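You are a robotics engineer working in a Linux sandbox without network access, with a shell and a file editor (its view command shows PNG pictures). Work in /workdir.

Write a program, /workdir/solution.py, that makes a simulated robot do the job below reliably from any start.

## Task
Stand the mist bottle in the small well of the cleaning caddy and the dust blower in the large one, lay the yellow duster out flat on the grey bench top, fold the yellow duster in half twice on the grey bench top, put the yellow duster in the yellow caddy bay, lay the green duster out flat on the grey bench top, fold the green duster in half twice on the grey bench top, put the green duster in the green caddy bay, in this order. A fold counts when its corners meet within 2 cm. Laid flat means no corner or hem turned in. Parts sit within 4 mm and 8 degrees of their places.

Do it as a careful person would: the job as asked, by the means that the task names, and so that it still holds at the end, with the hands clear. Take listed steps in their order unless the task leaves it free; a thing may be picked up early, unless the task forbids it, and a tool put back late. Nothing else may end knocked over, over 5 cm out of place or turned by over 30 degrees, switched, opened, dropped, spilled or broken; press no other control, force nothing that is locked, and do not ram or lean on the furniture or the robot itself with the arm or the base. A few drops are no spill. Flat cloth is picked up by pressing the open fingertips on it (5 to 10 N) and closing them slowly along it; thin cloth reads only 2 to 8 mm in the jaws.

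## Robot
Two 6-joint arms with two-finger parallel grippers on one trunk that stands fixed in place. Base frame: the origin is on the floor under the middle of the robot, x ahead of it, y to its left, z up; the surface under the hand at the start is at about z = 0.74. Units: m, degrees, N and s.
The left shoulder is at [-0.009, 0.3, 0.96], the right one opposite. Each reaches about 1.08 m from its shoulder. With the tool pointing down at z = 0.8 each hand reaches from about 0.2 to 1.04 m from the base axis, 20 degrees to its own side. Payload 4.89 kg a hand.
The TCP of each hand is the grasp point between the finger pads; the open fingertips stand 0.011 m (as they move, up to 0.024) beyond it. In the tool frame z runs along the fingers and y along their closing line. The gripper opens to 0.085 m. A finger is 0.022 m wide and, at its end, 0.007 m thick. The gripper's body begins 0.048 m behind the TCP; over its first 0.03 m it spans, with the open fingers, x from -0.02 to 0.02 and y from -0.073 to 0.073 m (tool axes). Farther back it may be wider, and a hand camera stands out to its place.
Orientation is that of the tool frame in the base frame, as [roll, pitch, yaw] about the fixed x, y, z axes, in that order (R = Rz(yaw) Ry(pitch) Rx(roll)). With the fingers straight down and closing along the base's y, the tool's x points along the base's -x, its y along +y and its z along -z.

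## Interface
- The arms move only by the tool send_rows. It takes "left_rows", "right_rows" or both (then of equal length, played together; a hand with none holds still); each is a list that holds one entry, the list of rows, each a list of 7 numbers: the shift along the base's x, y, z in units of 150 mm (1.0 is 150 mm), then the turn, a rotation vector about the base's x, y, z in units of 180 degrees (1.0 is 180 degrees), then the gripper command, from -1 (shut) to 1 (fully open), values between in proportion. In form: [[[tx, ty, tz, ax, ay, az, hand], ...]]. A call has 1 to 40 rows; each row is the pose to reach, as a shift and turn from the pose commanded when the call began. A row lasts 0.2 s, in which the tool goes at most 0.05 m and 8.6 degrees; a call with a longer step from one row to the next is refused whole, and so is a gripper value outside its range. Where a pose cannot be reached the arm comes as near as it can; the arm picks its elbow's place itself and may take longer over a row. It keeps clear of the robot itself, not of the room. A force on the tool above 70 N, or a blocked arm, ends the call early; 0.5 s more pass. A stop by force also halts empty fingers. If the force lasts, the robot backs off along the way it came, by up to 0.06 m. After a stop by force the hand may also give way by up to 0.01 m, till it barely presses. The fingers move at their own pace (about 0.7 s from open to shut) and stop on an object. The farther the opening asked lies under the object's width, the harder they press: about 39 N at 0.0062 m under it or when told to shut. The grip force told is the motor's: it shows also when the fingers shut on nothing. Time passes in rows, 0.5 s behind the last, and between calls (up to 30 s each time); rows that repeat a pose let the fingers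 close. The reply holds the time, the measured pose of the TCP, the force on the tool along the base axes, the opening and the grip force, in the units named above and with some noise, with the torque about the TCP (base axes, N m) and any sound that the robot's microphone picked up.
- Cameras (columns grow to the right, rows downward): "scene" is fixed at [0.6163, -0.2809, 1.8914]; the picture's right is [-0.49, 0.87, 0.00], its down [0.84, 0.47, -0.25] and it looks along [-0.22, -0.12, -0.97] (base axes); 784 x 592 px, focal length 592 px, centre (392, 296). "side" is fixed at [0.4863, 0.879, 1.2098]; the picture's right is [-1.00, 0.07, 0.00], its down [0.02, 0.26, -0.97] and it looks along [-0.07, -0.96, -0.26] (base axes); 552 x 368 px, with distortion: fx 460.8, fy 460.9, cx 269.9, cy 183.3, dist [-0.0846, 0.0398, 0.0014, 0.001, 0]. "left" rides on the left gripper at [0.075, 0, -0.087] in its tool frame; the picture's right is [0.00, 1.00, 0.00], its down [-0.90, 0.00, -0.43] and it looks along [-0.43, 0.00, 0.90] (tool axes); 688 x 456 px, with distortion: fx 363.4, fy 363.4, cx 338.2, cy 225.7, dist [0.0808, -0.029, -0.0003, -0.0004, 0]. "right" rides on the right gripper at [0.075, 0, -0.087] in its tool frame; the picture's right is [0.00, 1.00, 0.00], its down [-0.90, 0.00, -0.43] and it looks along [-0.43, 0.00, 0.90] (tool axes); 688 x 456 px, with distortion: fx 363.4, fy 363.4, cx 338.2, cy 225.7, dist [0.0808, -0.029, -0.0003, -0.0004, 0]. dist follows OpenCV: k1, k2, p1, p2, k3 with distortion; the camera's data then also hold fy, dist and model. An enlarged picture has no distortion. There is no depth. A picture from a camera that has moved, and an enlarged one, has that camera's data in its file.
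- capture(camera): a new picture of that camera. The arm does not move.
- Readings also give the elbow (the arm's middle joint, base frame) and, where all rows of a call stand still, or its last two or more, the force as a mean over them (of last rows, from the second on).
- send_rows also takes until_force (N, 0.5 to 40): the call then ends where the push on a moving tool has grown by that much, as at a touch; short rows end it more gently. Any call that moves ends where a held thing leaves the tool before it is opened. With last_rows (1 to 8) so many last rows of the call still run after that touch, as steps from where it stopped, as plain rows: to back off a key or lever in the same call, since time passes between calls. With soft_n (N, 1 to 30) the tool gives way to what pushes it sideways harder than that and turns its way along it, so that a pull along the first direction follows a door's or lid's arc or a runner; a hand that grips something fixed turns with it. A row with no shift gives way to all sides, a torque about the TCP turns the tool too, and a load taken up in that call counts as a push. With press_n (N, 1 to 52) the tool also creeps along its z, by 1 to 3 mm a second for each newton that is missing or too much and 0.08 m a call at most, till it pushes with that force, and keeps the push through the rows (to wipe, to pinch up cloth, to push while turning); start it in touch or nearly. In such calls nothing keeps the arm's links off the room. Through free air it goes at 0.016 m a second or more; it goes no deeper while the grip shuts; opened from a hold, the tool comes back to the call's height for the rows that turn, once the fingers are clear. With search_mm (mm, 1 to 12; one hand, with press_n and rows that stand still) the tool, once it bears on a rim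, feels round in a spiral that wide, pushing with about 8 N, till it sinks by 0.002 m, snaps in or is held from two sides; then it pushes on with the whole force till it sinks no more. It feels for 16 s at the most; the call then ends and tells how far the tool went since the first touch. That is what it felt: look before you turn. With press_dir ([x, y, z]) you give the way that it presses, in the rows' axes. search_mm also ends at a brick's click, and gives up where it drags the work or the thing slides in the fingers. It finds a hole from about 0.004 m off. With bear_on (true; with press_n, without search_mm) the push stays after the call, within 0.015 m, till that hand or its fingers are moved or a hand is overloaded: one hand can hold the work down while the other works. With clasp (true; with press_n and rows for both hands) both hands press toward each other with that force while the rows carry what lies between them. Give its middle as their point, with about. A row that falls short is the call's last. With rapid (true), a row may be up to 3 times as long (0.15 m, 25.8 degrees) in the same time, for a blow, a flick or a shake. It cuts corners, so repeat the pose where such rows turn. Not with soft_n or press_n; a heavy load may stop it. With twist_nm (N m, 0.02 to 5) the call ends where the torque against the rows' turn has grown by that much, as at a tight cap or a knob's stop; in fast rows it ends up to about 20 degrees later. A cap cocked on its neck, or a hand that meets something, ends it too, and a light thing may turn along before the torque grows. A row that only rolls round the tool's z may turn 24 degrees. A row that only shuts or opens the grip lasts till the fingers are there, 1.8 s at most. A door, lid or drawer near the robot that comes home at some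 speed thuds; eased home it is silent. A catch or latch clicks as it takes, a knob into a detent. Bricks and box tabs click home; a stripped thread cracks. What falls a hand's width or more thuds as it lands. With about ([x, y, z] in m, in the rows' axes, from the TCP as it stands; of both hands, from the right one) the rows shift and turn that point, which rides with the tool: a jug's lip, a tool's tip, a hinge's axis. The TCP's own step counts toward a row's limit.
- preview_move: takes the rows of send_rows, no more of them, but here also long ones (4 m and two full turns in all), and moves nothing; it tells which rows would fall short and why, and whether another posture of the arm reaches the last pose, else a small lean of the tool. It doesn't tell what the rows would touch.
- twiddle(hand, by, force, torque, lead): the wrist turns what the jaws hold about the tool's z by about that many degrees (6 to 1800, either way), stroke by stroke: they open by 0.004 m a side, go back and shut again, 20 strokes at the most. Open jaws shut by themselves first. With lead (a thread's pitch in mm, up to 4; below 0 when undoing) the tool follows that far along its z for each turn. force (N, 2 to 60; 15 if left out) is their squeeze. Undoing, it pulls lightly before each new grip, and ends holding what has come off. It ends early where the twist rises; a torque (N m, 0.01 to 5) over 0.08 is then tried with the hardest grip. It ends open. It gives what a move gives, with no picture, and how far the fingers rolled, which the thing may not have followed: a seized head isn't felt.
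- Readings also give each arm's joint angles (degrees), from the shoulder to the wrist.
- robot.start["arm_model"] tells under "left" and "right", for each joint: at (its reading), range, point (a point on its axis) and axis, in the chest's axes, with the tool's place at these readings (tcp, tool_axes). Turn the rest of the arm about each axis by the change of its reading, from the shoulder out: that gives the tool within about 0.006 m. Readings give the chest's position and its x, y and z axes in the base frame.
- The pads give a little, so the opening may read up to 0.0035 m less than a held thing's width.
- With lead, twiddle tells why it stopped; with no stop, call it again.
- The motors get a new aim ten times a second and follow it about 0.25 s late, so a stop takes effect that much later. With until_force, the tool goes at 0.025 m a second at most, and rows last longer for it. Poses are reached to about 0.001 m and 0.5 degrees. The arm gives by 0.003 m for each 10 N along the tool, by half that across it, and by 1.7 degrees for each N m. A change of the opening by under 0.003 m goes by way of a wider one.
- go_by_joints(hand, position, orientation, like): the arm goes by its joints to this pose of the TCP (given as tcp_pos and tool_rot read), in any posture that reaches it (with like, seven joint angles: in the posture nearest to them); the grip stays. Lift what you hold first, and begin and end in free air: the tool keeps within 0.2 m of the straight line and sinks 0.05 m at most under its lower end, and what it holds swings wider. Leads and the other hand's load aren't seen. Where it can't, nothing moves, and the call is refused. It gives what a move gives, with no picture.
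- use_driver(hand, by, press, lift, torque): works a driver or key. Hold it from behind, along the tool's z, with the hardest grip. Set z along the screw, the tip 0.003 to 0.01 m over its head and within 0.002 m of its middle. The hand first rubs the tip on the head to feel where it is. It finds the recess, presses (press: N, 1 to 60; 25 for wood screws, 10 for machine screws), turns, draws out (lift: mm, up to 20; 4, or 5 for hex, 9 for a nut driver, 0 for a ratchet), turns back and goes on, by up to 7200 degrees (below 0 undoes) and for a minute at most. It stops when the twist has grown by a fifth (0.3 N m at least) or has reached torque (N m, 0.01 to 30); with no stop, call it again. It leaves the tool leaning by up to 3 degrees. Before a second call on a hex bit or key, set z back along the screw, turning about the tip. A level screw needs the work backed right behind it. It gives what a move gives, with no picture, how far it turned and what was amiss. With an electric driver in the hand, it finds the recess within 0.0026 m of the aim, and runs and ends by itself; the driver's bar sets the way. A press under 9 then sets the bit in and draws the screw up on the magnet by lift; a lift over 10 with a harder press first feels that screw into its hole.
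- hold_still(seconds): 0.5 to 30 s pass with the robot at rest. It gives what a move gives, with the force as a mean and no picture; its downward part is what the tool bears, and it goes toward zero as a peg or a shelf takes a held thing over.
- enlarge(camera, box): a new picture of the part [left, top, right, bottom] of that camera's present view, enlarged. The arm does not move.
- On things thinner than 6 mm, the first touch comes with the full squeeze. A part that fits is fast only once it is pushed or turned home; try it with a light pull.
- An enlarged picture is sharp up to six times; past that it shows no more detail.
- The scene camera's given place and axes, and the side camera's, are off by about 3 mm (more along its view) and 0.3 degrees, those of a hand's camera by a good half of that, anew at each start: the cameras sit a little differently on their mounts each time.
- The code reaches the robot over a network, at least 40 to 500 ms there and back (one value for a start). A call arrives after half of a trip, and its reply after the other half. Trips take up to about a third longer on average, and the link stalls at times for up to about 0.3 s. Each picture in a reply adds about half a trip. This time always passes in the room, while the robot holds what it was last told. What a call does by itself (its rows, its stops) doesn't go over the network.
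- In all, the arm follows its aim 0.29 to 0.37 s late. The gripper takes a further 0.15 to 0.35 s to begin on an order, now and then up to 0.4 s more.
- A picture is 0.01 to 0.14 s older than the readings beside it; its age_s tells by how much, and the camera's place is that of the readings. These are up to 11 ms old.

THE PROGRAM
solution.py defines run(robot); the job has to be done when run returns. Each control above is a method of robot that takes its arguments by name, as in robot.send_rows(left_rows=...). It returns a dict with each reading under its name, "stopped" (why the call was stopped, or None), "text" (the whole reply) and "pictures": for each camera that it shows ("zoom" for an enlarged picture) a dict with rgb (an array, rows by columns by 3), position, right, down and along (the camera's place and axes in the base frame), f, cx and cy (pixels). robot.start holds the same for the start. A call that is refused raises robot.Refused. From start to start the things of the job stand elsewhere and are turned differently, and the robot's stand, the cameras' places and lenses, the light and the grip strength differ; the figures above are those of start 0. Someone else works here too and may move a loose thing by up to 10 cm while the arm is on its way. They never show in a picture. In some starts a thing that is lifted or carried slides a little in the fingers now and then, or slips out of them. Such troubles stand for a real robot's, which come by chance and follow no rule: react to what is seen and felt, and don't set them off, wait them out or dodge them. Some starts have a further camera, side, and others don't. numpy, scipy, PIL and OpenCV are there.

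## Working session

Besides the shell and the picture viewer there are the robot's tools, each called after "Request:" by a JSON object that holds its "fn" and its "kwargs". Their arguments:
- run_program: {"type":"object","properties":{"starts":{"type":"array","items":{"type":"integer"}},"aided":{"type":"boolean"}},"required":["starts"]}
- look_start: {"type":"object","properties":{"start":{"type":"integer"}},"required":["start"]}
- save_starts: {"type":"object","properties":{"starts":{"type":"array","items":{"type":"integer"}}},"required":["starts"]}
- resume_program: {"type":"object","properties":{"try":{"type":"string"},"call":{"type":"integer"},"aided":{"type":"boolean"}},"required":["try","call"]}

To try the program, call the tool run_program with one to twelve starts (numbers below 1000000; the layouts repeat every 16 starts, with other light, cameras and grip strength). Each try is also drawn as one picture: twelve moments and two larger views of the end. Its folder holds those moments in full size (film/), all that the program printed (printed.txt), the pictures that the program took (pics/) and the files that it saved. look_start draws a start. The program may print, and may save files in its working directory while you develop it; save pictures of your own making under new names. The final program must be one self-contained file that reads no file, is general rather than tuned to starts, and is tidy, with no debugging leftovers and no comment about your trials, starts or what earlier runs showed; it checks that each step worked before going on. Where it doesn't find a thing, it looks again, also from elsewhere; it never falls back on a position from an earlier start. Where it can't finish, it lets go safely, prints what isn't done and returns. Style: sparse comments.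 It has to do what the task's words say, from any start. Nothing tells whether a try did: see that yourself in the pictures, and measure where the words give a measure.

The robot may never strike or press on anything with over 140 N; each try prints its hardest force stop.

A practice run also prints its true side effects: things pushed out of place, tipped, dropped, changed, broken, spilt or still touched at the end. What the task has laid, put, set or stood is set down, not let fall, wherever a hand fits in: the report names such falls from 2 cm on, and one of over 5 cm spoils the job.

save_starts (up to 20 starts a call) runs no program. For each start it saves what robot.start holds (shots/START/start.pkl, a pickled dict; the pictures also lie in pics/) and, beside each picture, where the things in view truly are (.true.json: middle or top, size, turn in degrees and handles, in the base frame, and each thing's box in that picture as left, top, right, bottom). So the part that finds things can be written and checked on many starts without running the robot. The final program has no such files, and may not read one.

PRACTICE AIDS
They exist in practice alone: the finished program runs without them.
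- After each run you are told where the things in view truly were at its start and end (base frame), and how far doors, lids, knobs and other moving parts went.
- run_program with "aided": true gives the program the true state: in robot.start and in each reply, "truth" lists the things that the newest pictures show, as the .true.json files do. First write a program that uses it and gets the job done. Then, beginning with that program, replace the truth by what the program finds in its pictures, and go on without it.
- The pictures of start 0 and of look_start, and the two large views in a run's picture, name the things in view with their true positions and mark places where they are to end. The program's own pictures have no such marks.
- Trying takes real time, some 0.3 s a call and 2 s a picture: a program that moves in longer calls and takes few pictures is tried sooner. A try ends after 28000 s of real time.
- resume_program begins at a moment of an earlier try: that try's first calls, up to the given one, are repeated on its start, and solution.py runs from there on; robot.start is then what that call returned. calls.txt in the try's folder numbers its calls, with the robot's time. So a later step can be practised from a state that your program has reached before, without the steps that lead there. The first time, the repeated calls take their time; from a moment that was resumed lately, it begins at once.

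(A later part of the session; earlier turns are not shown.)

```bash
cd /workdir; sed -n 345,680p dev/cloth.py; cat dev/job.py; cat dev/dbg.py; cat dev/pick.py; cat /tmp/t12.py
```

```text
        top = vec(x, self.mid - 0.27 * s, TOP + max(0.37, height - 0.04))
        half = SIDE[hand] * (stretch(hand, a.pos(hand), R)[1] - stretch(hand, a.pos(hand), down())[1]) / 2
        apex = here + (top - here) * vec(1, 1, 0) * min(0.4, 0.1 / norm((top - here)[:2]))
        log('trail', hand, s)  #D
        self.carry(*[{hand: self.held(hand, q, S)} for q, S in (
            (at(here, max(here[2], TOP + 0.07)), R), (at(apex, TOP + height), down(half)), (top, down()),
            (vec(x, self.mid + 0.07 * s, TOP + 0.05), down()), (vec(x, self.mid + 0.18 * s, FELT + 0.004), down()))])
        if abs(a.rot(hand)[2, 1]) < 0.04:
            self.unpinch({hand: vec(0, -s, 0)}, opening)
        else:
            a.move({hand: [(None, None, jaw(opening))]})

    def abreast(self, plan, centre, d, spin, rest=0):
        """Poses that hold the pinches d apart across the bench, once turned by spin less rest."""
        return {h: self.held(h, centre + way(90 - rest) * SIDE[h] * d / 2, turn(UP, spin - rest) @ s.R) for h, s in plan.items()}

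    def lifting(self, plan, opening):
        """The turn, the distance between the pinches and the steps that hang the cloth between both hands."""
        left, right = (at(plan[h].middle + plan[h].inner * opening / 2, FELT) for h in SIDE)
        spin, d, centre = wrap(90 - heading(left - right)), norm(left - right), (left + right) / 2
        top = vec(self.near + 0.1, self.mid, TOP + 0.33)
        steps = [self.abreast(plan, centre + UP * 0.04, d, spin, spin)]
        steps += [self.abreast(plan, centre + (top - centre) * vec(f, f, min(1, 1.5 * f)), d, spin, spin * (1 - f))
                  for f in (0.25, 0.5, 0.75, 1)]
        return spin, top, steps

    def choose(self, v, opening, widest):
        """The best two-handed hold that the arms can take and lift: (plan, whether it is laid away from the robot)."""
        best = None
        options = [(promise + 0.12 * self.chance.random(), i, j) for promise, i, j in v.pairs(widest)]
        for promise, i, j in sorted(options, reverse=True)[:6]:
            if best and promise < best[0]:
                break
            out, tried = cross(unit(v.xy[j] - v.xy[i]), UP), 0
            for cost, plan in self.plans([v.spots(i, opening), v.spots(j, opening)], opening):
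                spin = wrap(90 - heading(plan['left'].middle - plan['right'].middle))
                if abs(spin) > 115 or not all(-150 < 20 + SIDE[h] * (wrap(s.yaw) + spin) < 160 for h, s in plan.items()):
                    continue
                away = (turn(UP, spin) @ out)[0] > 0
                worth = promise - 0.15 * cost - abs(spin) / 1500
                tried += 1
                if tried > 12:
                    break
                if best and worth < best[0]:
                    continue
                steps = self.lifting(plan, opening)[2]
                if (self.clearance({h: [s[h] for s in steps] for h in SIDE}, steps[0]) > 0
                        and self.route(self.above(plan, opening))[0] > 0):
                    best = worth, plan, away
            log('option', promise, v.xy[i][:2], v.xy[j][:2], tried, best and best[0])  #D
        return best and best[1:]

    def spread(self, plan, away, opening, flip):
        """Hang what both hands hold, draw it taut, swing it out and lay it down with the held side leading."""
        a = self.a
        spin, top, steps = self.lifting(plan, opening)
        self.carry(*steps, speed=0.2)
        if (a.force('right') - a.force('left'))[1] < 4:
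            a.move({h: [pose] for h, pose in self.abreast(plan, top, 0.38, spin).items()}, speed=0.025, until_force=2.5)
        d, pull = norm(self.tips('left') - self.tips('right')), (a.force('right') - a.force('left'))[1] / 2
        log('taut', d, 'pull', pull, 'spin', spin, 'away', away, a.width('left'), a.width('right'))  #D
        self.check(SIDE)
        d -= 0.003 + max(pull, 0) * 0.001
        inner = {h: turn(UP, spin) @ s.inner for h, s in plan.items()}
        foot = 0.022 + opening * max(abs(u[0]) for u in inner.values())
        if away != flip:
            ahead, start, back, end = 1, self.near + 0.23, self.near - 0.01, self.wall - 0.025 - foot
        else:
            ahead, start, back, end = -1, self.near + 0.05, self.wall - 0.06, self.near + 0.012 + foot
        while self.room.gap(np.vstack([body(h, p, R) for h, (p, R, _) in self.abreast(plan, vec(back, self.mid, TOP + 0.28), d, spin).items()])) < 0.01 and back > self.near:
            back -= 0.005
        steps = [self.abreast(plan, vec(x, self.mid, TOP + z), d, spin)
                 for x, z in ((start, 0.31), (back, 0.285), (end - 0.03 * ahead, 0.04), (end + 0.008 * ahead, 0.03), (end, 0.012))]
        level = {h: self.level(h, vec(end, self.mid + SIDE[h] * (d / 2 - 0.006), FELT + 0.003), s.yaw + spin, s.lean) for h, s in plan.items()}
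        opened = {h: (p - inner[h] * (opening / 2 + 0.006), R, jaw(opening)) for h, (p, R, _) in level.items()}
        neat = (not flip and max(abs(R[2, 1]) for _, R, _ in level.values()) < 0.04
                and self.clearance({h: [level[h], opened[h]] for h in SIDE}, steps[-2]) > 0)
        self.carry(steps[0], speed=0.15)
        self.carry(*steps[1:4], speed=0.55, rapid=True)
        self.carry(level if neat else steps[4], speed=0.08)
        log('laid', neat, state(a, 'left'), state(a, 'right'))  #D
        if neat:
            self.unpinch(inner, opening, 0.006)
        else:
            a.move({h: [(None, None, jaw(0.025))] for h in SIDE})
        return d

    def shake_out(self, v, widest, flip, opening=0.05):
        """Spread the cloth from two holds no wider apart than given, or else trail it from one; tell the width."""
        choice = self.choose(v, opening, widest)
        if choice:
            self.mark(v, 'spread', choice[0])  #D
            self.pinch(choice[0], opening)
            return self.spread(*choice, opening, flip)
        holds = v.holds()
        for i in sorted(holds, key=lambda i: -holds[i] - 3 * norm(v.xy[i] - v.middle) - 0.3 * self.chance.random()):
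            for _, plan in itertools.islice(self.plans([v.spots(i, opening)], opening), 6):
                (hand, stance), = plan.items()
                if self.route(self.above(plan, opening))[0] > 0:
                    self.mark(v, 'trail', plan)  #D
                    self.pinch(plan, opening)
                    self.trail(hand, opening, -np.sign(stance.R[:, 1] @ stance.inner))
                    return 0.0
        raise Mishap('no hold within reach')

    def stroke(self, v, places, slides, force):
        """Press shut fingertips on one or two places and slide them, or hold fast with no slide; tell whether the arms could."""
        a = self.a
        spots = [[Spot(p, way(heading(u) + x), 0.1 * (x != 0)) for x in (0, 45, -45, 90)] for p, u in zip(places, slides)]
        for _, plan in itertools.islice(self.plans(spots, 0.0), 20):
            above = self.above(plan, 0.0)
            slide = {h: slides[int(norm(s.middle - places[0]) > 1e-6)] for h, s in plan.items()}
            start = {h: (*above[h][-1][:2], SHUT) for h in SIDE}
            if self.clearance({h: [(start[h][0] + slide[h] - UP * 0.005,)] for h in plan}, start) > 0 and self.route(above)[0] > 0:
                self.mark(v, 'stroke', plan)  #D
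                self.travel(above)
                moving = [h for h in plan if slide[h].any()]
                for h in set(plan) - set(moving):
                    self.press([h], 3 * force, press_dir=[0, 0, -1], bear_on=True)
                self.press(moving, force, press_dir=[0, 0, -1])
                a.move({h: [(a.pos(h) + slide[h],)] for h in moving}, speed=0.025, press_n=force, press_dir=[0, 0, -1])
                log('drawn' if len(moving) == 2 else 'brush' if len(plan) == 2 else 'bare', slides, *[state(a, h) for h in plan])  #D
                a.move({h: [(a.pos(h) + UP * 0.025,)] for h in plan})
                return True
        log('cannot draw')  #D
        return False

    def draw_out(self, v, pair):
        """Slide two corners to where those of a flat duster would lie."""
        ends = np.array([v.tips[k] + unit(v.square.mean(0) - v.square[k]) * (0.016 if v.keen[k] > KEEN else 0.035) for k in pair])
        apart = unit(ends[1] - ends[0])
        slides = v.square[pair,] - v.tips[pair,]
        slides += np.outer((-0.5, 0.5), apart) * (v.slack(*pair) + 0.006) - np.outer(slides @ apart, apart)
        x = (v.tips[pair,] + slides)[:, 0]
        slides[:, 0] += max(0, self.near + 0.02 - x.min()) - max(0, x.max() - self.wall + 0.03)
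        return self.stroke(v, ends, slides, 4)

    def smooth(self, v):
        for first in sorted(itertools.combinations(range(4), 2), key=lambda pair: -v.slack(*pair))[:3]:
            if self.draw_out(v, first):
                rest = tuple(k for k in range(4) if k not in first)
                if v.slack(*rest) > 0.012:
                    self.draw_out(v, rest)
                return True
        return False

    def brush(self, v, k, angles):
        """Hold the duster's middle and brush outward over corner k, which opens it if it is turned up."""
        depth, out = np.clip(v.blunt[k], 0.008, 0.04), unit(v.square[k] - v.square.mean(0))
        for angle in angles:
            u = turn(UP, angle * np.sign(out[0] * out[1])) @ out
            start = v.tips[k] - out * depth - u * 0.018
            if self.stroke(v, [start, start - u * 0.15], [u * (2 * depth + 0.032), 0 * u], 5):
                return True
        return False

    def flatten(self, colour, tries=60):
        """Work the duster till it lies flat; give the look that shows it so."""
        strokes, brushed, rounds, idle, mishaps, best, width = 0, 0, 0, 0, 0, 0.0, 0.0
        for _ in range(tries):
            if time.time() - T0 > P['limit']: raise TimeoutError  #D
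            try:
                if self.astray:
                    self.fetch(colour)
                v = self.look(colour)
                if v.flat(np.clip(rounds / 16 - 0.1, 0, 1)):
                    return v
                flip = False
                if v.share > 0.8 and v.sides.min() > SIZE - 0.075:
                    strokes, rounds, k = strokes + 1, rounds + 1, int(np.argmax(v.turned))
                    if v.turned[k] > 0.011 and (strokes > 1 or v.share > 0.94):
                        brushed += 1
                        flip = brushed > 2
                        if not flip and self.brush(v, k, (0, 20, 35) if brushed == 1 else (35, -20, 0)):
                            continue
                    if not flip and strokes <= (3 if v.wavy > 0.022 else 6) and self.smooth(v):
                        continue
                diagonal = width > 0.25 and v.share < 0.6
                idle = 0 if v.share > best + 0.05 else idle + (not diagonal or idle == 0)
                strokes, brushed, best = 0, 0, max(best, v.share)
                stuck = idle > (1 if v.share < 0.6 else 3) and v.share < 0.8
                widest = 0.8 * np.ptp(v.xy[:, 1]) if diagonal else 0.315 if v.share > 0.38 else 1.0
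                if flip: log('FLIP')  #D
                width, mishaps = self.shake_out(v, 0 if stuck else widest, flip), 0
                if flip or not width:
                    best, idle = 0.0, 0
            except Mishap as e:  #D
                log('MISHAP', e, state(self.a, 'left'), state(self.a, 'right'))  #D
            #F except Mishap:
                self.let_go()
                mishaps += 1
                self.astray |= mishaps % 3 == 0
        return None

    def let_go(self):
        """Set down on the strip whatever cloth the hands still hold."""
        a = self.a
        raised = [h for h in SIDE if self.holding(h) and self.tips(h)[2] > TOP + 0.06]
        if len(raised) == 1:
            a.move(self.route({OTHER[raised[0]]: self.rest(OTHER[raised[0]])})[1])
            try:
                return self.trail(raised[0], 0.04, SIDE[raised[0]])
            except Mishap:
                pass
        a.move({h: [self.held(h, at(self.tips(h), min(self.tips(h)[2], TOP + 0.03)), a.rot(h)) if self.holding(h) else (),
                    (None, None, max(a.grip[h], jaw(0.03)))] for h in SIDE})

    def laying(self, plan, spin, spine, ahead, length, tilt, drag, z=TOP):
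        """The steps that lift a pinched fold, turn it by spin, and lay it down with its spine leading."""
        middle = sum(s.middle for s in plan.values()) / len(plan)
        hung = at(spine - ahead * (length + 0.02 + drag), z + length + 0.03)
        steps = [(at(middle, hung[2]), 0, 0), ((at(middle, hung[2]) + hung) / 2, 0.5, 0), (hung, 1, 0),
                 (at(spine - ahead * (length + 0.01 + 0.4 * drag), z + length - 0.005 - drag / 8), 1, 0.2),
                 (at(spine - ahead * 0.025, z + 0.03), 1, 0.8), (at(spine, z + 0.012), 1, 1)]
        return [{h: self.held(h, p + turn(UP, spin * f) @ (s.middle - middle), turn(cross(UP, ahead), tilt * g) @ turn(UP, spin * f) @ s.R)
                 for h, s in plan.items()} for p, f, g in steps]

    def lay(self, plan, course):
        """Lift what is pinched, draw its ridge taut, lay it down and slip the fingers off it."""
        a = self.a
        self.carry(course(plan)[0], speed=0.1)
        if len(plan) == 2:
            apart = unit((self.tips('left') - self.tips('right')) * XY)
            before = norm(self.tips('left') - self.tips('right'))  #D
            a.move({h: [(a.pos(h) + apart * SIDE[h] * 0.012,)] for h in plan}, speed=0.008, until_force=1.5)
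            log('tauten', norm(self.tips('left') - self.tips('right')) - before, (a.force('right') - a.force('left')) @ apart / 2)  #D
        steps = course({h: s._replace(middle=self.tips(h) * XY) for h, s in plan.items()})
        for h in plan: log('hung', state(a, h))  #D
        self.carry(*steps[1:3], speed=0.12, hold=2)
        self.carry(*steps[3:], speed=0.1)
        for h in plan: log('laid', state(a, h))  #D
        a.move({h: [(a.pos(h) + UP * 0.012 * abs(a.rot(h)[2, 1]), None, jaw(0.028))] for h in plan}, speed=0.1)
        a.move({h: [(a.pos(h) - a.rot(h)[:, 2] * 0.04 + UP * 0.01,)] for h in plan}, speed=0.1)

    def folding(self, spots, across, spine, ahead, tilt, drag, opening):
        """How to pinch both ends of a line over the cloth and lay it down as the spine, what lay across now underneath."""
        spin, options = wrap(heading(ahead) - heading(across)), []
        for (cost, plan), part in itertools.product(itertools.islice(self.plans([[s] for s in spots], opening), 40), (1, 0.6, 0.2)):
            course = functools.partial(self.laying, spin=spin, spine=spine, ahead=ahead, length=SIZE / 2 - opening / 2, tilt=tilt * part, drag=drag)
            steps = course(plan)
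            bent = max(degrees(step[h][1] @ (turn(UP, spin * f) @ s.R).T) for step, f in zip(steps, (0, 0.5, 1)) for h, s in plan.items())
            if all(-160 < stretch(h, *step[h][:2])[1] < 168 for step in steps for h in plan):
                options.append((cost + bent / 15 - part, plan, course, steps))
        for _, plan, course, steps in sorted(options, key=lambda option: option[0]):
            if self.clearance({h: [s[h] for s in steps] for h in plan}, steps[0]) > 0 and self.route(self.above(plan, opening))[0] > 0:
                log('tilt', course.keywords['tilt'], _, {h: (s.yaw, s.lean) for h, s in plan.items()}, [round(degrees(s[h][1] @ plan[h].R.T)) for h in plan for s in steps[2::3]])  #D
                return plan, course
        raise Mishap('the fold is out of reach')

    def first_fold(self, v, opening=0.04):
        """Fold the duster into a slanting strip, which both arms can reach."""
        k = v.facing(way(0))
        ends = [v.halfway(k + j, 0.014) for j in (1, 3)]
        across = unit(cross(ends[0] - ends[1], UP))
        plan, course = self.folding([Spot(p - across * 0.002, across, 0, 0) for p in ends], across,
                                    vec(self.near + 0.17, self.mid, 0) + SKEW * 0.07, SKEW, 20, 0.07, opening)
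        self.mark(v, 'fold', plan); log('FOLD', 1)  #D
        self.pinch(plan, opening, force=9)
        self.lay(plan, course)

    def second_fold(self, v, opening=0.07):
        """Fold the strip; only a wide pinch takes both layers at its open side."""
        k = v.facing(SKEW)
        spine, edge = v.halfway(k, 0.0), v.halfway(k + 2, 0.0)
        u = unit(spine - edge)
        across = cross(u, UP)
        spots = [Spot(spine - u * 0.011 - across * 0.009, across, 0, 0, -u * 0.13), Spot(edge + u * 0.014 - across * 0.009, across, 0, 0)]
        plan, course = self.folding(spots, across, vec(self.near + 0.075, self.mid, 0), way(180), P['tilt2'], 0.05, opening)
        self.mark(v, 'fold', plan); log('FOLD', 2)  #D
        self.pinch(plan, opening, force=7)
        log('CATCH', self.a.width('left'), self.a.width('right'))  #D
        self.lay(plan, course)
        self.watch_caddy()

    def stow(self, colour, v, opening=0.065):
        """Take the folded duster by its spine and lay it in its bay."""
        k, z = v.facing(way(180)), FELT + 0.006
        inner, ahead = cross(UP, unit(v.quad[(k + 1) % 4] - v.quad[k])), -self.caddy.R[:, 0]
        course = functools.partial(self.laying, spin=wrap(heading(-ahead) - heading(inner)), spine=self.bay(colour) + ahead * 0.042,
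                                   ahead=ahead, length=0.11, tilt=0, drag=0, z=TOP + 0.01)
        for _, plan in self.plans([[Spot(v.halfway(k, inset), inner, 20 * inset) for inset in (0.02, 0.028)]], opening, z):
            (hand, _), = plan.items()
            steps = course(plan)
            if (self.clearance({hand: [step[hand] for step in steps]}, {OTHER[hand]: self.rest(OTHER[hand])[0], **steps[0]}) > 0
                    and self.route(self.above(plan, opening, z))[0] > 0):
                self.mark(v, 'stow', plan); log('STOW', {h: (s.yaw, s.lean) for h, s in plan.items()})  #D
                self.pinch(plan, opening, z, force=9)
                self.lay({hand: plan[hand]._replace(middle=self.tips(hand) * XY)}, course)
                self.astray = True
                return
        raise Mishap('no hold within reach')

    def stowed(self, colour, limit):
        """Whether the duster lies folded within its bay."""
        self.watch_caddy()
        middle = self.bay(colour)
        v = self.survey(colour, middle[:2] - 0.13, middle[:2] + 0.13)
        beyond = np.abs((v.relief.grid.points(FLOOR) - middle) @ self.caddy.R).max(2) > BAY[0] / 2
        spilt = (v.relief.patches & beyond).sum() * v.relief.grid.res ** 2
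        log('INBAY', v.stack_gap(), spilt, (v.middle - middle)[:2])  #D
        return v.stack_gap() < limit and spilt < 0.0004

    def fold_and_stow(self, colour, v, limit):
        """Take a flat duster through the steps, each only if the look before it shows the last one done."""
        for step, ready in ((self.first_fold, lambda v: v.flat(1)), (self.second_fold, lambda v: v.strip_gap() < limit),
                            (functools.partial(self.stow, colour), lambda v: v.stack_gap() < limit)):
            for tries_left in (2, 1, 0):
                seen, v = v or self.look(colour), None
                if not ready(seen):
                    log('REDO', seen.strip_gap(), seen.stack_gap())  #D
                    return False
                try:
                    step(seen)
                    break
                except Mishap as e:  #D
                    log('MISHAP', e, state(self.a, 'left'), state(self.a, 'right'))  #D
                #F except Mishap:
                    self.let_go()
                    if not tries_left:
                        return False
        return self.stowed(colour, limit)

    def launder(self, colour, tries=8):
        """Tell whether the duster could be laid flat, folded twice and put in its bay."""
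        self.astray = True
        for n in range(tries):
            v = self.flatten(colour)
            try:
                if v and self.fold_and_stow(colour, v, P['gap'] + 0.001 * n):
                    return True
            except Mishap as e:  #D
                log('MISHAP', e, state(self.a, 'left'), state(self.a, 'right'))  #D
            #F except Mishap:
                self.let_go()
        return False
from seat import *  #D
from cloth import *  #D


class Job(Seating, Laundry):
    def steps(self):
        """What is to be done, in order; each step tells whether it worked."""
        for part in PARTS:
            yield f'standing the {part.name} in its well', functools.partial(self.seat, part)
        for colour in BAYS:
            yield f'laying out, folding and stowing the {colour} duster', functools.partial(self.launder, colour)
        for part in PARTS:
            yield f'the last check of the {part.name}', functools.partial(self.seat, part)

    def withdraw(self):
        self.let_go()
        self.a.move(self.route({h: self.rest(h) for h in SIDE})[1])


@guarded  #D
def run(robot):
    job = Job(Arms(robot))
    steps = list(job.steps())
    try:
        while steps:
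            log('STEP', steps[0][0].split()[-2 if 'duster' in steps[0][0] else -1 if 'last' in steps[0][0] else 3])  #D
            if not steps[0][1]():
                break
            steps.pop(0)
    finally:
        job.withdraw()
        log('END', len(steps))  #D
        for name, _ in steps:
            print('Not done:', name)
import sys,os,re,time,json,pickle
sys.path.insert(0,'/workdir/dev')
from lib import *
import lib
_f=None; T0=time.time(); CALLS=[0]; NOW=[0.0]
def start_no():
    m=re.search(r'start(\d+)',os.getcwd()); return int(m.group(1)) if m else 0
def fmt(x):
    if isinstance(x,np.ndarray): return np.array2string(x,precision=3,suppress_small=True,separator=',').replace(' ','').replace('\n','')
    if isinstance(x,(float,np.floating)): return f'{x:.4g}'
    if isinstance(x,(list,tuple)): return '('+' '.join(map(fmt,x))+')'
    if isinstance(x,dict): return '{'+' '.join(f'{k}:{fmt(v)}' for k,v in x.items())+'}'
    return str(x)
def log(*a):
    global _f
    if _f is None: _f=open('log.txt','a')
    print(f'[{NOW[0]:.0f}|{time.time()-T0:.0f}|c{CALLS[0]}]',*map(fmt,a),file=_f,flush=True)
KNOWN=('stops so far','time_s','left_','right_','chest','left joints allow','right joints allow')
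TRUTH=[None]
def note(self,r):
    CALLS[0]+=1
    if 'truth' in r: TRUTH[0]=r['truth']
    if 'left_tcp_pos' in r:
        self.now=r; NOW[0]=r['time_s']
        for l in r['text'].split('\n'):
            if not l.startswith(KNOWN) and 'as much as was asked' not in l and l.strip(): log('   note:',l[:200])
    return r
lib.Arms.note=note
def thing(name,truth=None):
    return next((t for t in (truth or TRUTH[0] or []) if t['name']==name),None)
def state(a,h):
    r=a.now; return f"{h} {r[h+'_tcp_pos']} {r[h+'_tool_rot']} F{r.get(h+'_mean force',r[h+'_force'])} w={r[h+'_grip_width']} ff={r[h+'_finger_force']}"
def save(name,rgb): cv2.imwrite(name,rgb[...,::-1])
def load(f):
    d=json.load(open(f[:-4]+'.json')); d['rgb']=cv2.imread(f)[...,::-1].copy(); return Picture(d)
def draw(r,marks=(),top=0.03,ticks=True):
    col=cv2.applyColorMap(np.clip(r.height/top*255,0,255).astype(np.uint8),cv2.COLORMAP_TURBO)[...,::-1].copy()
    col[~r.sure]=col[~r.sure]//2; col[~r.mask]=0
    im=r.rgb.copy(); g=r.grid
    if ticks:
        for x in np.arange(0,1.2,0.05):
            for y in np.arange(-1,1,0.05):
                u=g.cell(vec(x,y)).astype(int); cv2.circle(im,tuple(map(int,u)),1,(255,0,0),-1)
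                if abs(x)<1e-6: cv2.putText(im,f'{y:.2f}',(int(u[0])-14,12),0,0.35,(255,0,0))
                if abs(y)<1e-6: cv2.putText(im,f'{x:.2f}',(2,int(u[1])+4),0,0.35,(255,0,0))
    for m in marks:
        if m[0]=='o': cv2.circle(im,tuple(map(int,g.cell(m[1]))),5,m[2],1)
        if m[0]=='l': cv2.line(im,tuple(map(int,g.cell(m[1]))),tuple(map(int,g.cell(m[2]))),m[3],2)
        if m[0]=='t': cv2.putText(im,m[2],tuple(map(int,g.cell(m[1]))),0,0.7,(0,0,255),2)
        if m[0]=='T': cv2.putText(im,m[2],tuple(map(int,g.cell(m[1]))),0,0.9,(0,0,255),2)
    return np.hstack([im,col])

def guarded(f):
    def run(robot):
        try: f(robot)
        except Exception:
            import traceback
            log('CRASH',traceback.format_exc())
            if os.environ.get('FAKE'): raise
            print('crash, see log')
    return run

def peeker(robot,a):
    n=[0]
    def peek(points=None):
        cam='side' if 'side' in robot.start['pictures'] else 'scene'
        pic=Picture(robot.start['pictures'][cam]); c=at(a.pos('right')+vec(0,0.04,0),0.84) if points is None else points
        uv=pic.project(c); H,W=pic.rgb.shape[:2]; w=0.22*pic.f[0]/norm(c-pic.pos); h=w*H/W
        m=np.clip(uv,[w,h],[W-w,H-h]); box=[int(x) for x in (m[0]-w,m[1]-h,m[0]+w,m[1]+h)]
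        n[0]+=1; save(f'P{n[0]:02d}.png',a.note(robot.enlarge(camera=cam,box=box))['pictures']['zoom']['rgb'])
    return peek


def true_pose(part):
    t=thing(part.name)
    return t and ('TRUE',np.array(t['centre']),t.get('tilt'))
SHOTS=[0]
def shot(shape,pictures,pose):
    out=[]
    for s in shape.sightings(pictures,pose):
        s.marks(shape,pose); im=s.view.rgb.copy(); c=s.canvas
        im[(c!=np.roll(c,1,0))|(c!=np.roll(c,1,1))]=(255,0,255); out.append(im)
    SHOTS[0]+=1; save(f'S{SHOTS[0]:02d}.png',np.hstack(out))
import sys,cv2,numpy as np
# pick.py run cols width start:L ...   (picture over height map, cropped to the cloth)
run,cols,w=sys.argv[1],int(sys.argv[2]),int(sys.argv[3]); ims=[]; both='rgb' not in sys.argv
for x in sys.argv[4:]:
    if ':' not in x: continue
    s,ls=x.split(':')
    for l in ls.split(','):
        im=cv2.imread(f'/workdir/runs/{run}_start{s}/L{int(l):02d}.png'); W=im.shape[1]//2
        ys,xs=np.nonzero(im[:,W:].max(2)); m=(int((xs.min()+xs.max())/2),int((ys.min()+ys.max())/2)); n=int(max(np.ptp(xs),np.ptp(ys)))+40
        a,b=[cv2.resize(cv2.getRectSubPix(np.ascontiguousarray(x),(n,n),m),(w,w),interpolation=cv2.INTER_AREA) for x in (im[:,:W],im[:,W:])]
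        cv2.putText(a,f'{s}:{l}',(4,w-5),0,0.5,(255,255,255),1); ims.append(np.vstack([a,b]) if both else a)
ims+=[ims[0]*0]*(-len(ims)%cols)
cv2.imwrite('/tmp/m.png',np.vstack([np.hstack(ims[i:i+cols]) for i in range(0,len(ims),cols)]))
import sys,os,pickle; sys.path.insert(0,'/workdir/dev'); os.chdir('/tmp')
from cloth import *
def V(run,s,l):
    d=pickle.load(open(f'/workdir/runs/{run}_start{s}/L{int(l):02d}.pkl','rb'))
    return Duster(Relief(Picture(d[0]),Picture(d[1]),d[2],d[3],0.07,np.zeros(d[2].shape,bool)))
if __name__=='__main__':
  ims=[]
  for x in sys.argv[2:]:
    run,s,ls=x.split(':')
    for l in ls.split(','):
        v=V(run,s,l); strip=v.share>0.38; S,D=v.measured(SKEW if strip else way(180)); g=v.strip_gap() if strip else v.stack_gap()
        n=420 if strip else 270; im=cv2.getRectSubPix(np.ascontiguousarray(v.relief.rgb),(n,n),tuple(map(float,v.relief.grid.cell(v.middle+(v.middle-v.relief.eye)*XY*0.02)))); im=cv2.resize(im,(270,270))
        for i,t in enumerate([f'{s}:{l} g{g*1000:.0f} d{D.max()*1000:.0f} s{np.ptp(S[D>0.7*D.max()])*1000:.0f}',f'a{v.share:.3f} t{v.top*1000:.0f}']): cv2.putText(im,t,(3,14+248*i),0,0.5,(255,0,0),1)
        cv2.line(im,(240,265),(240+int(0.02/0.0008*270/n),265),(255,0,0),2); ims.append(im)
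  c=int(sys.argv[1]); ims+=[ims[0]*0]*(-len(ims)%c); save('/tmp/m.png',np.vstack([np.hstack(ims[i:i+c]) for i in range(0,len(ims),c)]))
```

```bash
cd /workdir; cat dev/lib.py
```

```text
import functools
import itertools
from collections import namedtuple

import numpy as np
import cv2
from scipy import ndimage
from scipy.optimize import minimize
from scipy.spatial.transform import Rotation as Rot

TOP = 0.74
FELT = TOP + 0.0025
SIDE = {'left': 1.0, 'right': -1.0}
OTHER = {'left': 'right', 'right': 'left'}
UP = np.array([0.0, 0.0, 1.0])
XY = np.array([1.0, 1.0, 0.0])
SHUT = -1.0
SHOULDER = np.array([0.06, -0.42, 0.96])


def vec(*a):
    return np.array(a, float)


def at(p, z):
    return vec(p[0], p[1], z)


def norm(v):
    return float(np.linalg.norm(v))


def unit(v):
    return np.asarray(v, float) / max(norm(v), 1e-9)


def cross(a, b):
    return vec(a[1] * b[2] - a[2] * b[1], a[2] * b[0] - a[0] * b[2], a[0] * b[1] - a[1] * b[0])


def heading(d):
    return float(np.degrees(np.arctan2(d[1], d[0])))


def way(deg):
    return vec(np.cos(np.radians(deg)), np.sin(np.radians(deg)), 0)


def wrap(deg, period=360.0):
    return (deg + period / 2) % period - period / 2


def turn(axis, deg):
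    return cv2.Rodrigues(unit(axis) * np.radians(deg))[0]


def degrees(R):
    return float(np.degrees(np.arccos(np.clip((np.trace(R) - 1) / 2, -1, 1))))


def ramp(x, zero, one):
    return np.clip((x - zero) / (one - zero), 0, 1)


def righting(axis):
    """The shortest turn that stands this axis upright."""
    return turn(cross(axis, UP) + vec(1e-9, 0, 0), np.degrees(np.arccos(np.clip(axis[2], -1, 1))))


def down(yaw=0.0, lean=0.0, toward=None):
    """Tool pointing down, its fingertips leaning toward a heading (by default away from its camera)."""
    R = turn(UP, yaw) @ np.diag([-1.0, 1.0, -1.0])
    return turn(way((yaw if toward is None else toward) - 90), lean) @ R


def jaw(opening):
    return float(np.clip(opening / 0.0425 - 1, -1, 1))


def tip(opening):
    """How far the fingertips stand beyond the TCP."""
    return 0.024 - 0.057 * (1 - np.sqrt(1 - (opening / 0.114 - 0.105) ** 2))


def wrist(hand, p, R):
    """The wrist's three joints from the tool back, the distance from the shoulder, and the last joint's angle."""
    m = vec(1, -SIDE[hand], 1)
    z, x = R[:, 2] * m, R[:, 0] * m
    c = (p - 0.242 * R[:, 2]) * m - SHOULDER
    pan = np.arctan2(c[1], c[0]) - np.arcsin(min(1, 0.134 / np.hypot(c[0], c[1])))
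    across = vec(-np.sin(pan), np.cos(pan), 0)
    w = unit(cross(z, across))
    joints = np.array([c, c - 0.1 * w, c - 0.1 * w - 0.134 * across])
    return (joints + SHOULDER) * m, norm(joints[2]), np.degrees(np.arctan2(cross(-w, x) @ z, -w @ x))


def stretch(hand, p, R):
    return wrist(hand, p, R)[1:]


def placed(balls, p, R):
    return np.c_[p + balls[:, :3] @ R.T, balls[:, 3]]


def gripper(p, R, opening=0.0):
    """Balls (x, y, z, radius) that stand for a gripper with its camera."""
    w, end = opening / 2, tip(opening)
    finger = [(-0.005, w + 0.004, end - 0.006, 0.008), (0.005, w + 0.004, end - 0.006, 0.008), (0, w + 0.004, end - 0.018, 0.012),
              (0, w + 0.008, end - 0.038, 0.015), (0, 0.017 + 0.85 * w, -0.045, 0.018), (0, 0.049 + 0.2 * w, -0.073, 0.017)]
    rest = [(0, 0, -0.07, 0.028), (0.08, 0, -0.1, 0.028), (-0.043, 0, -0.093, 0.026)]
    rest += [(0, 0, z, 0.045) for z in (-0.105, -0.14, -0.18, -0.22, -0.26)]
    return placed(np.array(finger + [(x, -y, z, r) for x, y, z, r in finger] + rest), p, R)


def body(hand, p, R, opening=0.0):
    """Balls that stand for a gripper and its arm."""
    joints, span, _ = wrist(hand, p, R)
    shoulder = SHOULDER * vec(1, -SIDE[hand], 1)
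    u = unit(joints[2] - shoulder)
    bend = np.sqrt(max(0.0, 0.409 ** 2 - (span / 2) ** 2))
    chain = [*joints, (joints[2] + shoulder) / 2 + bend * unit(UP - u[2] * u)]
    links = np.vstack([np.linspace(a, b, n, endpoint=False) for a, b, n in zip(chain, chain[1:], (2, 3, 7))])
    aside = 1.45 * (joints[1] - joints[2])
    upper = np.linspace(chain[3] + aside, shoulder + aside, 4)[:3]
    links = np.vstack([links, joints[1] + 0.2 * (joints[1] - joints[0]), chain[3], chain[3] + aside / 2, upper])
    return np.vstack([gripper(p, R, opening), np.c_[links, np.full(len(links), 0.058)]])


def gap(a, b):
    return float((np.linalg.norm(a[:, None, :3] - b[None, :, :3], axis=2) - a[:, None, 3] - b[None, :, 3]).min())


def block(middle, size, yaw, top, rounding=0.0):
    return [middle[0], middle[1], size[0] / 2, size[1] / 2, *way(yaw)[:2], top, rounding]


def frame(middle, size, yaw, top, thick):
    """The four walls of an open box."""
    return [block(at(middle, 0) + way(yaw + 90 * k) * (size[k % 2] - thick) / 2, (thick, size[1 - k % 2]), yaw + 90 * k, top)
            for k in range(4)]


def outside(a, b):
    """The signed distance from a corner, given those from its two faces."""
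    return np.hypot(np.maximum(a, 0), np.maximum(b, 0)) + np.minimum(np.maximum(a, b), 0)


class Room(dict):
    """Named lists of upright blocks that the arms keep clear of."""

    def gaps(self, balls, without=()):
        x, y, long, wide, c, s, top, rounding = np.array([b for k, v in self.items() if k not in without for b in v]).T
        dx, dy = balls[:, :1] - x, balls[:, 1:2] - y
        level = outside(np.abs(dx * c + dy * s) - long, np.abs(dy * c - dx * s) - wide) - rounding
        return outside(level, balls[:, 2:3] - top).min(1) - balls[:, 3]

    def gap(self, balls):
        return float(self.gaps(balls).min())


def outward(hand, p):
    return heading(p[:2] - vec(0.06, 0.42 * SIDE[hand]))


def reaching(hand, p, R, limit=0.8):
    """R, leaned away from the shoulder as far as it takes to reach p."""
    axis = way(outward(hand, p) - 90)
    for lean in range(0, 62, 2):
        S = turn(axis, lean) @ R
        if stretch(hand, p, S)[0] < limit:
            break
    return S


def touching(p, R, opening, z=FELT):
    """The TCP's place when the fingertips stand on height z round p."""
    return at(p, z + 0.011 * abs(R[2, 0])) - R[:, 2] * tip(opening)


class Picture:
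    def __init__(self, data):
        self.data = data
        self.rgb = data['rgb']
        self.pos = np.array(data['position'], float)
        self.axes = np.array([data['right'], data['down'], data['along']], float)
        self.f = vec(data['f'], data.get('fy', data['f']))
        self.centre = vec(data['cx'], data['cy'])
        self.dist = np.array(data.get('dist', np.zeros(5)), float)
        self.K = np.array([[self.f[0], 0, self.centre[0]], [0, self.f[1], self.centre[1]], [0, 0, 1]])

    def project(self, points):
        q = (np.asarray(points) - self.pos) @ self.axes.T
        n = np.clip(q[..., :2] / np.maximum(q[..., 2:], 1e-3), -1.4, 1.4)
        if self.dist.any():
            k1, k2, p1, p2, _ = self.dist
            x, y = n[..., 0], n[..., 1]
            r2 = x * x + y * y
            k = 1 + k1 * r2 + k2 * r2 * r2
            n = np.stack([x * k + 2 * p1 * x * y + p2 * (r2 + 2 * x * x),
                          y * k + p1 * (r2 + 2 * y * y) + 2 * p2 * x * y], -1)
        return n * self.f + self.centre

    def ray(self, uv):
        uv = np.asarray(uv, float)
        n = cv2.undistortPoints(uv.reshape(-1, 1, 2), self.K, self.dist).reshape(-1, 2)
        return (np.c_[n, np.ones(len(n))] @ self.axes).reshape(uv.shape[:-1] + (3,))

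    def onto(self, uv, z):
        d = self.ray(uv)
        return self.pos + d * ((z - self.pos[2]) / d[..., 2])[..., None]

    def warp(self, rays, size):
        """The picture seen along rays @ (column, row, 1); black where it does not reach."""
        H = np.linalg.inv(self.axes @ rays)
        maps = cv2.initUndistortRectifyMap(self.K, self.dist, H, np.eye(3), size, cv2.CV_32FC1)
        x, y, z = (a * np.arange(size[0]) + b * np.arange(size[1])[:, None] + c for a, b, c in self.axes @ rays)
        return cv2.remap(self.rgb, *maps, cv2.INTER_LINEAR) * (np.maximum(np.abs(x), np.abs(y)) < 1.3 * z)[..., None]

    def flat(self, grid, z):
        """The picture laid on a level raster at height z."""
        return self.warp(np.c_[(0, -grid.res, 0), (-grid.res, 0, 0), at(grid.high, z) - self.pos], grid.shape[::-1])

    def balanced(self):
        """The picture with its light greys made neutral and of one brightness."""
        pixels = self.rgb[::4, ::4].reshape(-1, 3).astype(np.float32)
        grey = pixels[np.ptp(pixels, axis=1) < 0.27 * pixels.max(1)]
        light = grey[grey.sum(1) >= np.percentile(grey.sum(1), 70)] if len(grey) else pixels + 1
        return Picture({**self.data, 'rgb': np.clip(self.rgb * (170 / np.median(light, 0)), 0, 255).astype(np.uint8)})

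    def toward(self, point, half, n):
        """An n by n picture, from the same place, of what lies within half of the point."""
        along = unit(point - self.pos)
        right = unit(cross(self.axes[1], along))
        view = Picture(dict(rgb=None, position=self.pos, right=right, down=cross(along, right), along=along,
                            f=n / 2 * norm(point - self.pos) / half, cx=n / 2, cy=n / 2))
        view.rgb = self.warp(view.axes.T @ np.array([[1, 0, -n / 2], [0, 1, -n / 2], [0, 0, view.f[0]]]), (n, n))
        return view


class Grid:
    """A level raster seen from above: rows run toward -x, columns toward -y."""

    def __init__(self, low, high, res):
        self.res, self.high = res, vec(high[0], high[1])
        self.shape = tuple(np.ceil((self.high - np.asarray(low)[:2]) / res).astype(int))

    def points(self, z):
        r, c = np.indices(self.shape, np.float32)
        return np.stack([self.high[0] - r * self.res, self.high[1] - c * self.res, np.full_like(r, z)], -1)

    def cell(self, p):
        """Column and row."""
        return ((self.high - np.asarray(p)[..., :2]) / self.res)[..., ::-1]

    def place(self, cell):
        return self.high - np.asarray(cell, float)[..., ::-1] * self.res


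def blur(image, sigma):
    return cv2.GaussianBlur(image, (0, 0), sigma)


def disc(radius):
    return cv2.getStructuringElement(cv2.MORPH_ELLIPSE, (2 * int(radius) + 1,) * 2)


def largest(mask):
    n, labels, stats, _ = cv2.connectedComponentsWithStats(mask.astype(np.uint8))
    return labels == 1 + np.argmax(stats[1:, 4]) if n > 1 else mask.astype(bool)


HUES = {'yellow': (15, 34, 120), 'green': (46, 82, 70), 'blue': (99, 116, 85), 'red': (170, 10, 110)}


def coloured(rgb, colour):
    low, high, least = HUES[colour]
    h, s, v = cv2.split(cv2.cvtColor(rgb, cv2.COLOR_RGB2HSV))
    return ((h.astype(int) - low) % 180 <= (high - low) % 180) & (s > least) & (v > 20)


def shade(rgb):
    return np.log(cv2.cvtColor(rgb, cv2.COLOR_RGB2GRAY).astype(np.float32) + 4)


def grain(rgb):
    """The fine texture along the rows, at an even contrast."""
    g = blur(shade(rgb), 0.7)
    g -= cv2.GaussianBlur(g, (21, 1), 2.5)
    return g / (np.sqrt(blur(g * g, 2.5)) + 0.002)


class Relief:
    """A duster's outline and heights over the bench, from two pictures taken side by side."""

    def __init__(self, a, b, grid, colour, tallest, hidden):
        self.grid = grid
        first, second = a.flat(grid, TOP), b.flat(grid, TOP)
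        tinted = coloured(first, colour) & ~hidden
        self.patches = cv2.morphologyEx(tinted.astype(np.uint8), cv2.MORPH_OPEN, disc(0.004 / grid.res)) > 0
        seen = tinted & (cv2.dilate(largest(self.patches).astype(np.uint8), disc(0.004 / grid.res)) > 0)
        A, B = grain(first), grain(second)
        base, above = a.pos[1] - b.pos[1], a.pos[2] - TOP
        shifts = np.arange(-3, abs(base) * tallest / (above - tallest) / grid.res + 1).astype(int)
        power = blur(A * A, 4), blur(B * B, 4)
        score = []
        for s in shifts * int(np.sign(base)):
            score.append(blur(A * np.roll(B, s, 1), 4) / np.sqrt(power[0] * np.roll(power[1], s, 1) + 1e-6))
        score = np.array(score)
        k = np.clip(score.argmax(0), 1, len(shifts) - 2)
        lo, mid, hi = (np.take_along_axis(score, (k + i)[None], 0)[0] for i in (-1, 0, 1))
        shift = (shifts[k] + np.clip((lo - hi) / np.minimum(2 * (lo + hi - 2 * mid), -1e-6), -1, 1)) * grid.res
        height = cv2.medianBlur((above * shift / (abs(base) + shift)).astype(np.float32), 5)
        sure = (cv2.erode(seen.astype(np.uint8), np.ones((11, 1))) > 0) & (mid > 0.4)
        if sure.any():
            height = height[tuple(ndimage.distance_transform_edt(~sure, return_distances=False, return_indices=True))]
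            height += 0.003 - np.clip(np.percentile(height[sure], 1), -0.005, 0.003)
        self.rgb, self.mask, self.height, self.sure = first, seen, height, sure
        grey = shade(first)
        self.lines = (blur(grey, 4) - blur(grey, 1.5)) * cv2.erode(seen.astype(np.uint8), disc(6))
        self.eye = a.pos

    def seen(self, image, points):
        cell = self.grid.cell(points)
        return ndimage.map_coordinates(image, [cell[..., 1], cell[..., 0]], order=1, mode='nearest')

    def behind(self, points):
        """Where the cloth above these points of the bench shows in the raster."""
        shown = points
        for _ in range(3):
            height = self.seen(self.height, shown)[..., None]
            shown = points + (points - self.eye) * XY * height / (self.eye[2] - TOP - height)
        return shown

    def at(self, points):
        return self.seen(self.height, self.behind(points))

    def covers(self, points):
        return self.seen(self.mask.astype(np.float32), self.behind(points))


class Outline:
    """A relief's rim in steps of 2 mm, anticlockwise from above, with its bends and how thick it is."""
    STEP = 0.002

    def __init__(self, relief):
        self.relief = relief
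        res = relief.grid.res
        rim = max(cv2.findContours(relief.mask.astype(np.uint8), cv2.RETR_EXTERNAL, cv2.CHAIN_APPROX_NONE)[0], key=len)
        rim = ndimage.gaussian_filter1d(rim[:, 0].astype(float), 1.5, axis=0, mode='wrap')
        s = np.r_[0, np.cumsum(np.linalg.norm(np.roll(rim, -1, 0) - rim, axis=1))] * res
        t = np.arange(0, s[-1], self.STEP)
        self.cells = np.stack([np.interp(t, s, np.r_[rim[:, k], rim[0, k]]) for k in (0, 1)], 1)
        flat = np.c_[relief.grid.place(self.cells), np.full(len(t), TOP)]
        self.n = len(t)
        along = np.roll(flat, -4, 0) - np.roll(flat, 4, 0)
        self.inward = np.cross(UP, along / np.linalg.norm(along, axis=1, keepdims=True))
        depths = np.arange(0.003, 0.031, 0.002)
        self.profile = relief.seen(relief.height, flat[:, None] + self.inward[:, None] * depths[:, None])
        edge = ndimage.median_filter(self.profile[:, 0], 11, mode='wrap')
        self.xy = (flat + (relief.eye - flat) * (edge / (relief.eye[2] - TOP))[:, None]) * XY
        self.thick = ndimage.median_filter(self.profile[:, :6].max(1), 5, mode='wrap')
        self.bend = self.turning(self.xy, 8)
        self.keenness = np.min([self.turning(flat, k) for k in (3, 7, 12)], axis=0)

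    @staticmethod
    def turning(xy, k):
        a, b = xy - np.roll(xy, k, 0), np.roll(xy, -k, 0) - xy
        return np.degrees(np.arctan2(np.cross(a, b)[:, 2], (a * b).sum(1)))

    def peaks(self, least=45):
        return np.flatnonzero((self.bend > least) & (self.bend == ndimage.maximum_filter1d(self.bend, 15, mode='wrap')))

    def part(self, i, n, sense=1):
        return (i + sense * np.arange(n)) % self.n


class Arms:
    def __init__(self, robot):
        self.robot, self.now = robot, robot.start
        self.grip = {h: SHUT if self.now[h + '_finger_force'] > 5 else jaw(self.width(h)) for h in SIDE}
        shown = robot.start['pictures']
        self.mount = {h: (Picture(shown[h]), self.pos(h), self.rot(h)) for h in SIDE if h in shown}

    def pos(self, hand):
        return np.array(self.now[hand + '_tcp_pos'])

    def rot(self, hand):
        return Rot.from_euler('xyz', self.now[hand + '_tool_rot'], degrees=True).as_matrix()

    def width(self, hand):
        return self.now[hand + '_grip_width']

    def force(self, hand):
        return np.array(self.now.get(hand + '_mean force', self.now[hand + '_force']))

    def note(self, reply):
        if 'left_tcp_pos' in reply:
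            self.now = reply
        return reply

    def play(self, poses, **options):
        """Send one row for each (place, orientation, grip) of each hand; tell why it stopped, if it did."""
        base = {h: (self.pos(h), self.rot(h)) for h in poses}
        for i in range(0, len(next(iter(poses.values()))), 40):
            rows = {}
            for h, all_poses in poses.items():
                part, (p0, R0) = all_poses[i:i + 40], base[h]
                rows[h + '_rows'] = [[[*map(float, (p - p0) / 0.15),
                                       *map(float, Rot.from_matrix(R @ R0.T).as_rotvec() / np.pi), float(g)]
                                      for p, R, g in part]]
                base[h], self.grip[h] = part[-1][:2], part[-1][2]
            try:
                stopped = self.note(self.robot.send_rows(**rows, **options))['stopped']
            except self.robot.Refused as refusal:
                stopped = str(refusal)
                print('REFUSED', stopped)  #D
            if stopped:
                return stopped
        return None

    def pose(self, hand):
        return self.pos(hand), self.rot(hand), self.grip[hand]

    def rows(self, ways, speed=0.23, start=None):
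        """Row by row through each hand's waypoints (place, orientation, grip); None or no entry keeps a value."""
        now = {h: start[h] if start else self.pose(h) for h in ways}
        poses = {h: [] for h in ways}
        for k in range(max(map(len, ways.values()))):
            if not any(k < len(points) and points[k] for points in ways.values()):
                continue
            goal, spin, n = {}, {}, 1
            for h, points in ways.items():
                asked = (*points[k], None, None, None)[:3] if k < len(points) else (None,) * 3
                goal[h] = tuple(old if new is None else new for new, old in zip(asked, now[h]))
                spin[h] = Rot.from_matrix(goal[h][1] @ now[h][1].T).as_rotvec()
                n = max(n, norm(goal[h][0] - now[h][0]) / (0.2 * speed), np.degrees(norm(spin[h])) / 8)
            for h in ways:
                (p, R, g), (q, _, e) = now[h], goal[h]
                for f in np.linspace(0, 1, int(np.ceil(n)) + 1)[1:]:
                    poses[h].append((p + f * (q - p), cv2.Rodrigues(f * spin[h])[0] @ R, g + f * (e - g)))
            now = goal
        return poses

    def move(self, ways, speed=0.23, hold=0, **options):
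        return self.play({h: rows + rows[-1:] * hold for h, rows in self.rows(ways, speed).items()}, **options)

    def see(self, camera):
        picture = Picture(self.note(self.robot.capture(camera=camera))['pictures'][camera])
        if camera in SIDE:
            self.mount[camera] = picture, self.pos(camera), self.rot(camera)
        return picture

    def expect(self, hand, pose=None):
        """The hand's camera as it now stands, or would at a pose, without taking a picture."""
        if hand not in self.mount:
            self.see(hand)
        old, p, R = self.mount[hand]
        q, S = (pose or self.pose(hand))[:2]
        view = Picture(old.data)
        view.pos, view.axes = q + S @ R.T @ (old.pos - p), old.axes @ R @ S.T
        return view

    def zoom(self, hand, points):
        """An enlarged picture that holds these points."""
        view = self.expect(hand)
        size = vec(*view.rgb.shape[1::-1])
        uv = np.clip(view.project(points), 0, size)
        half = size * np.clip(max(np.ptp(uv, axis=0) / size), 1 / 6, 1) / 2
        middle = np.clip((uv.min(0) + uv.max(0)) / 2, half, size - half)
        box = [int(round(x)) for x in (*(middle - half), *(middle + half))]
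        return Picture(self.note(self.robot.enlarge(camera=hand, box=box))['pictures']['zoom'])
```

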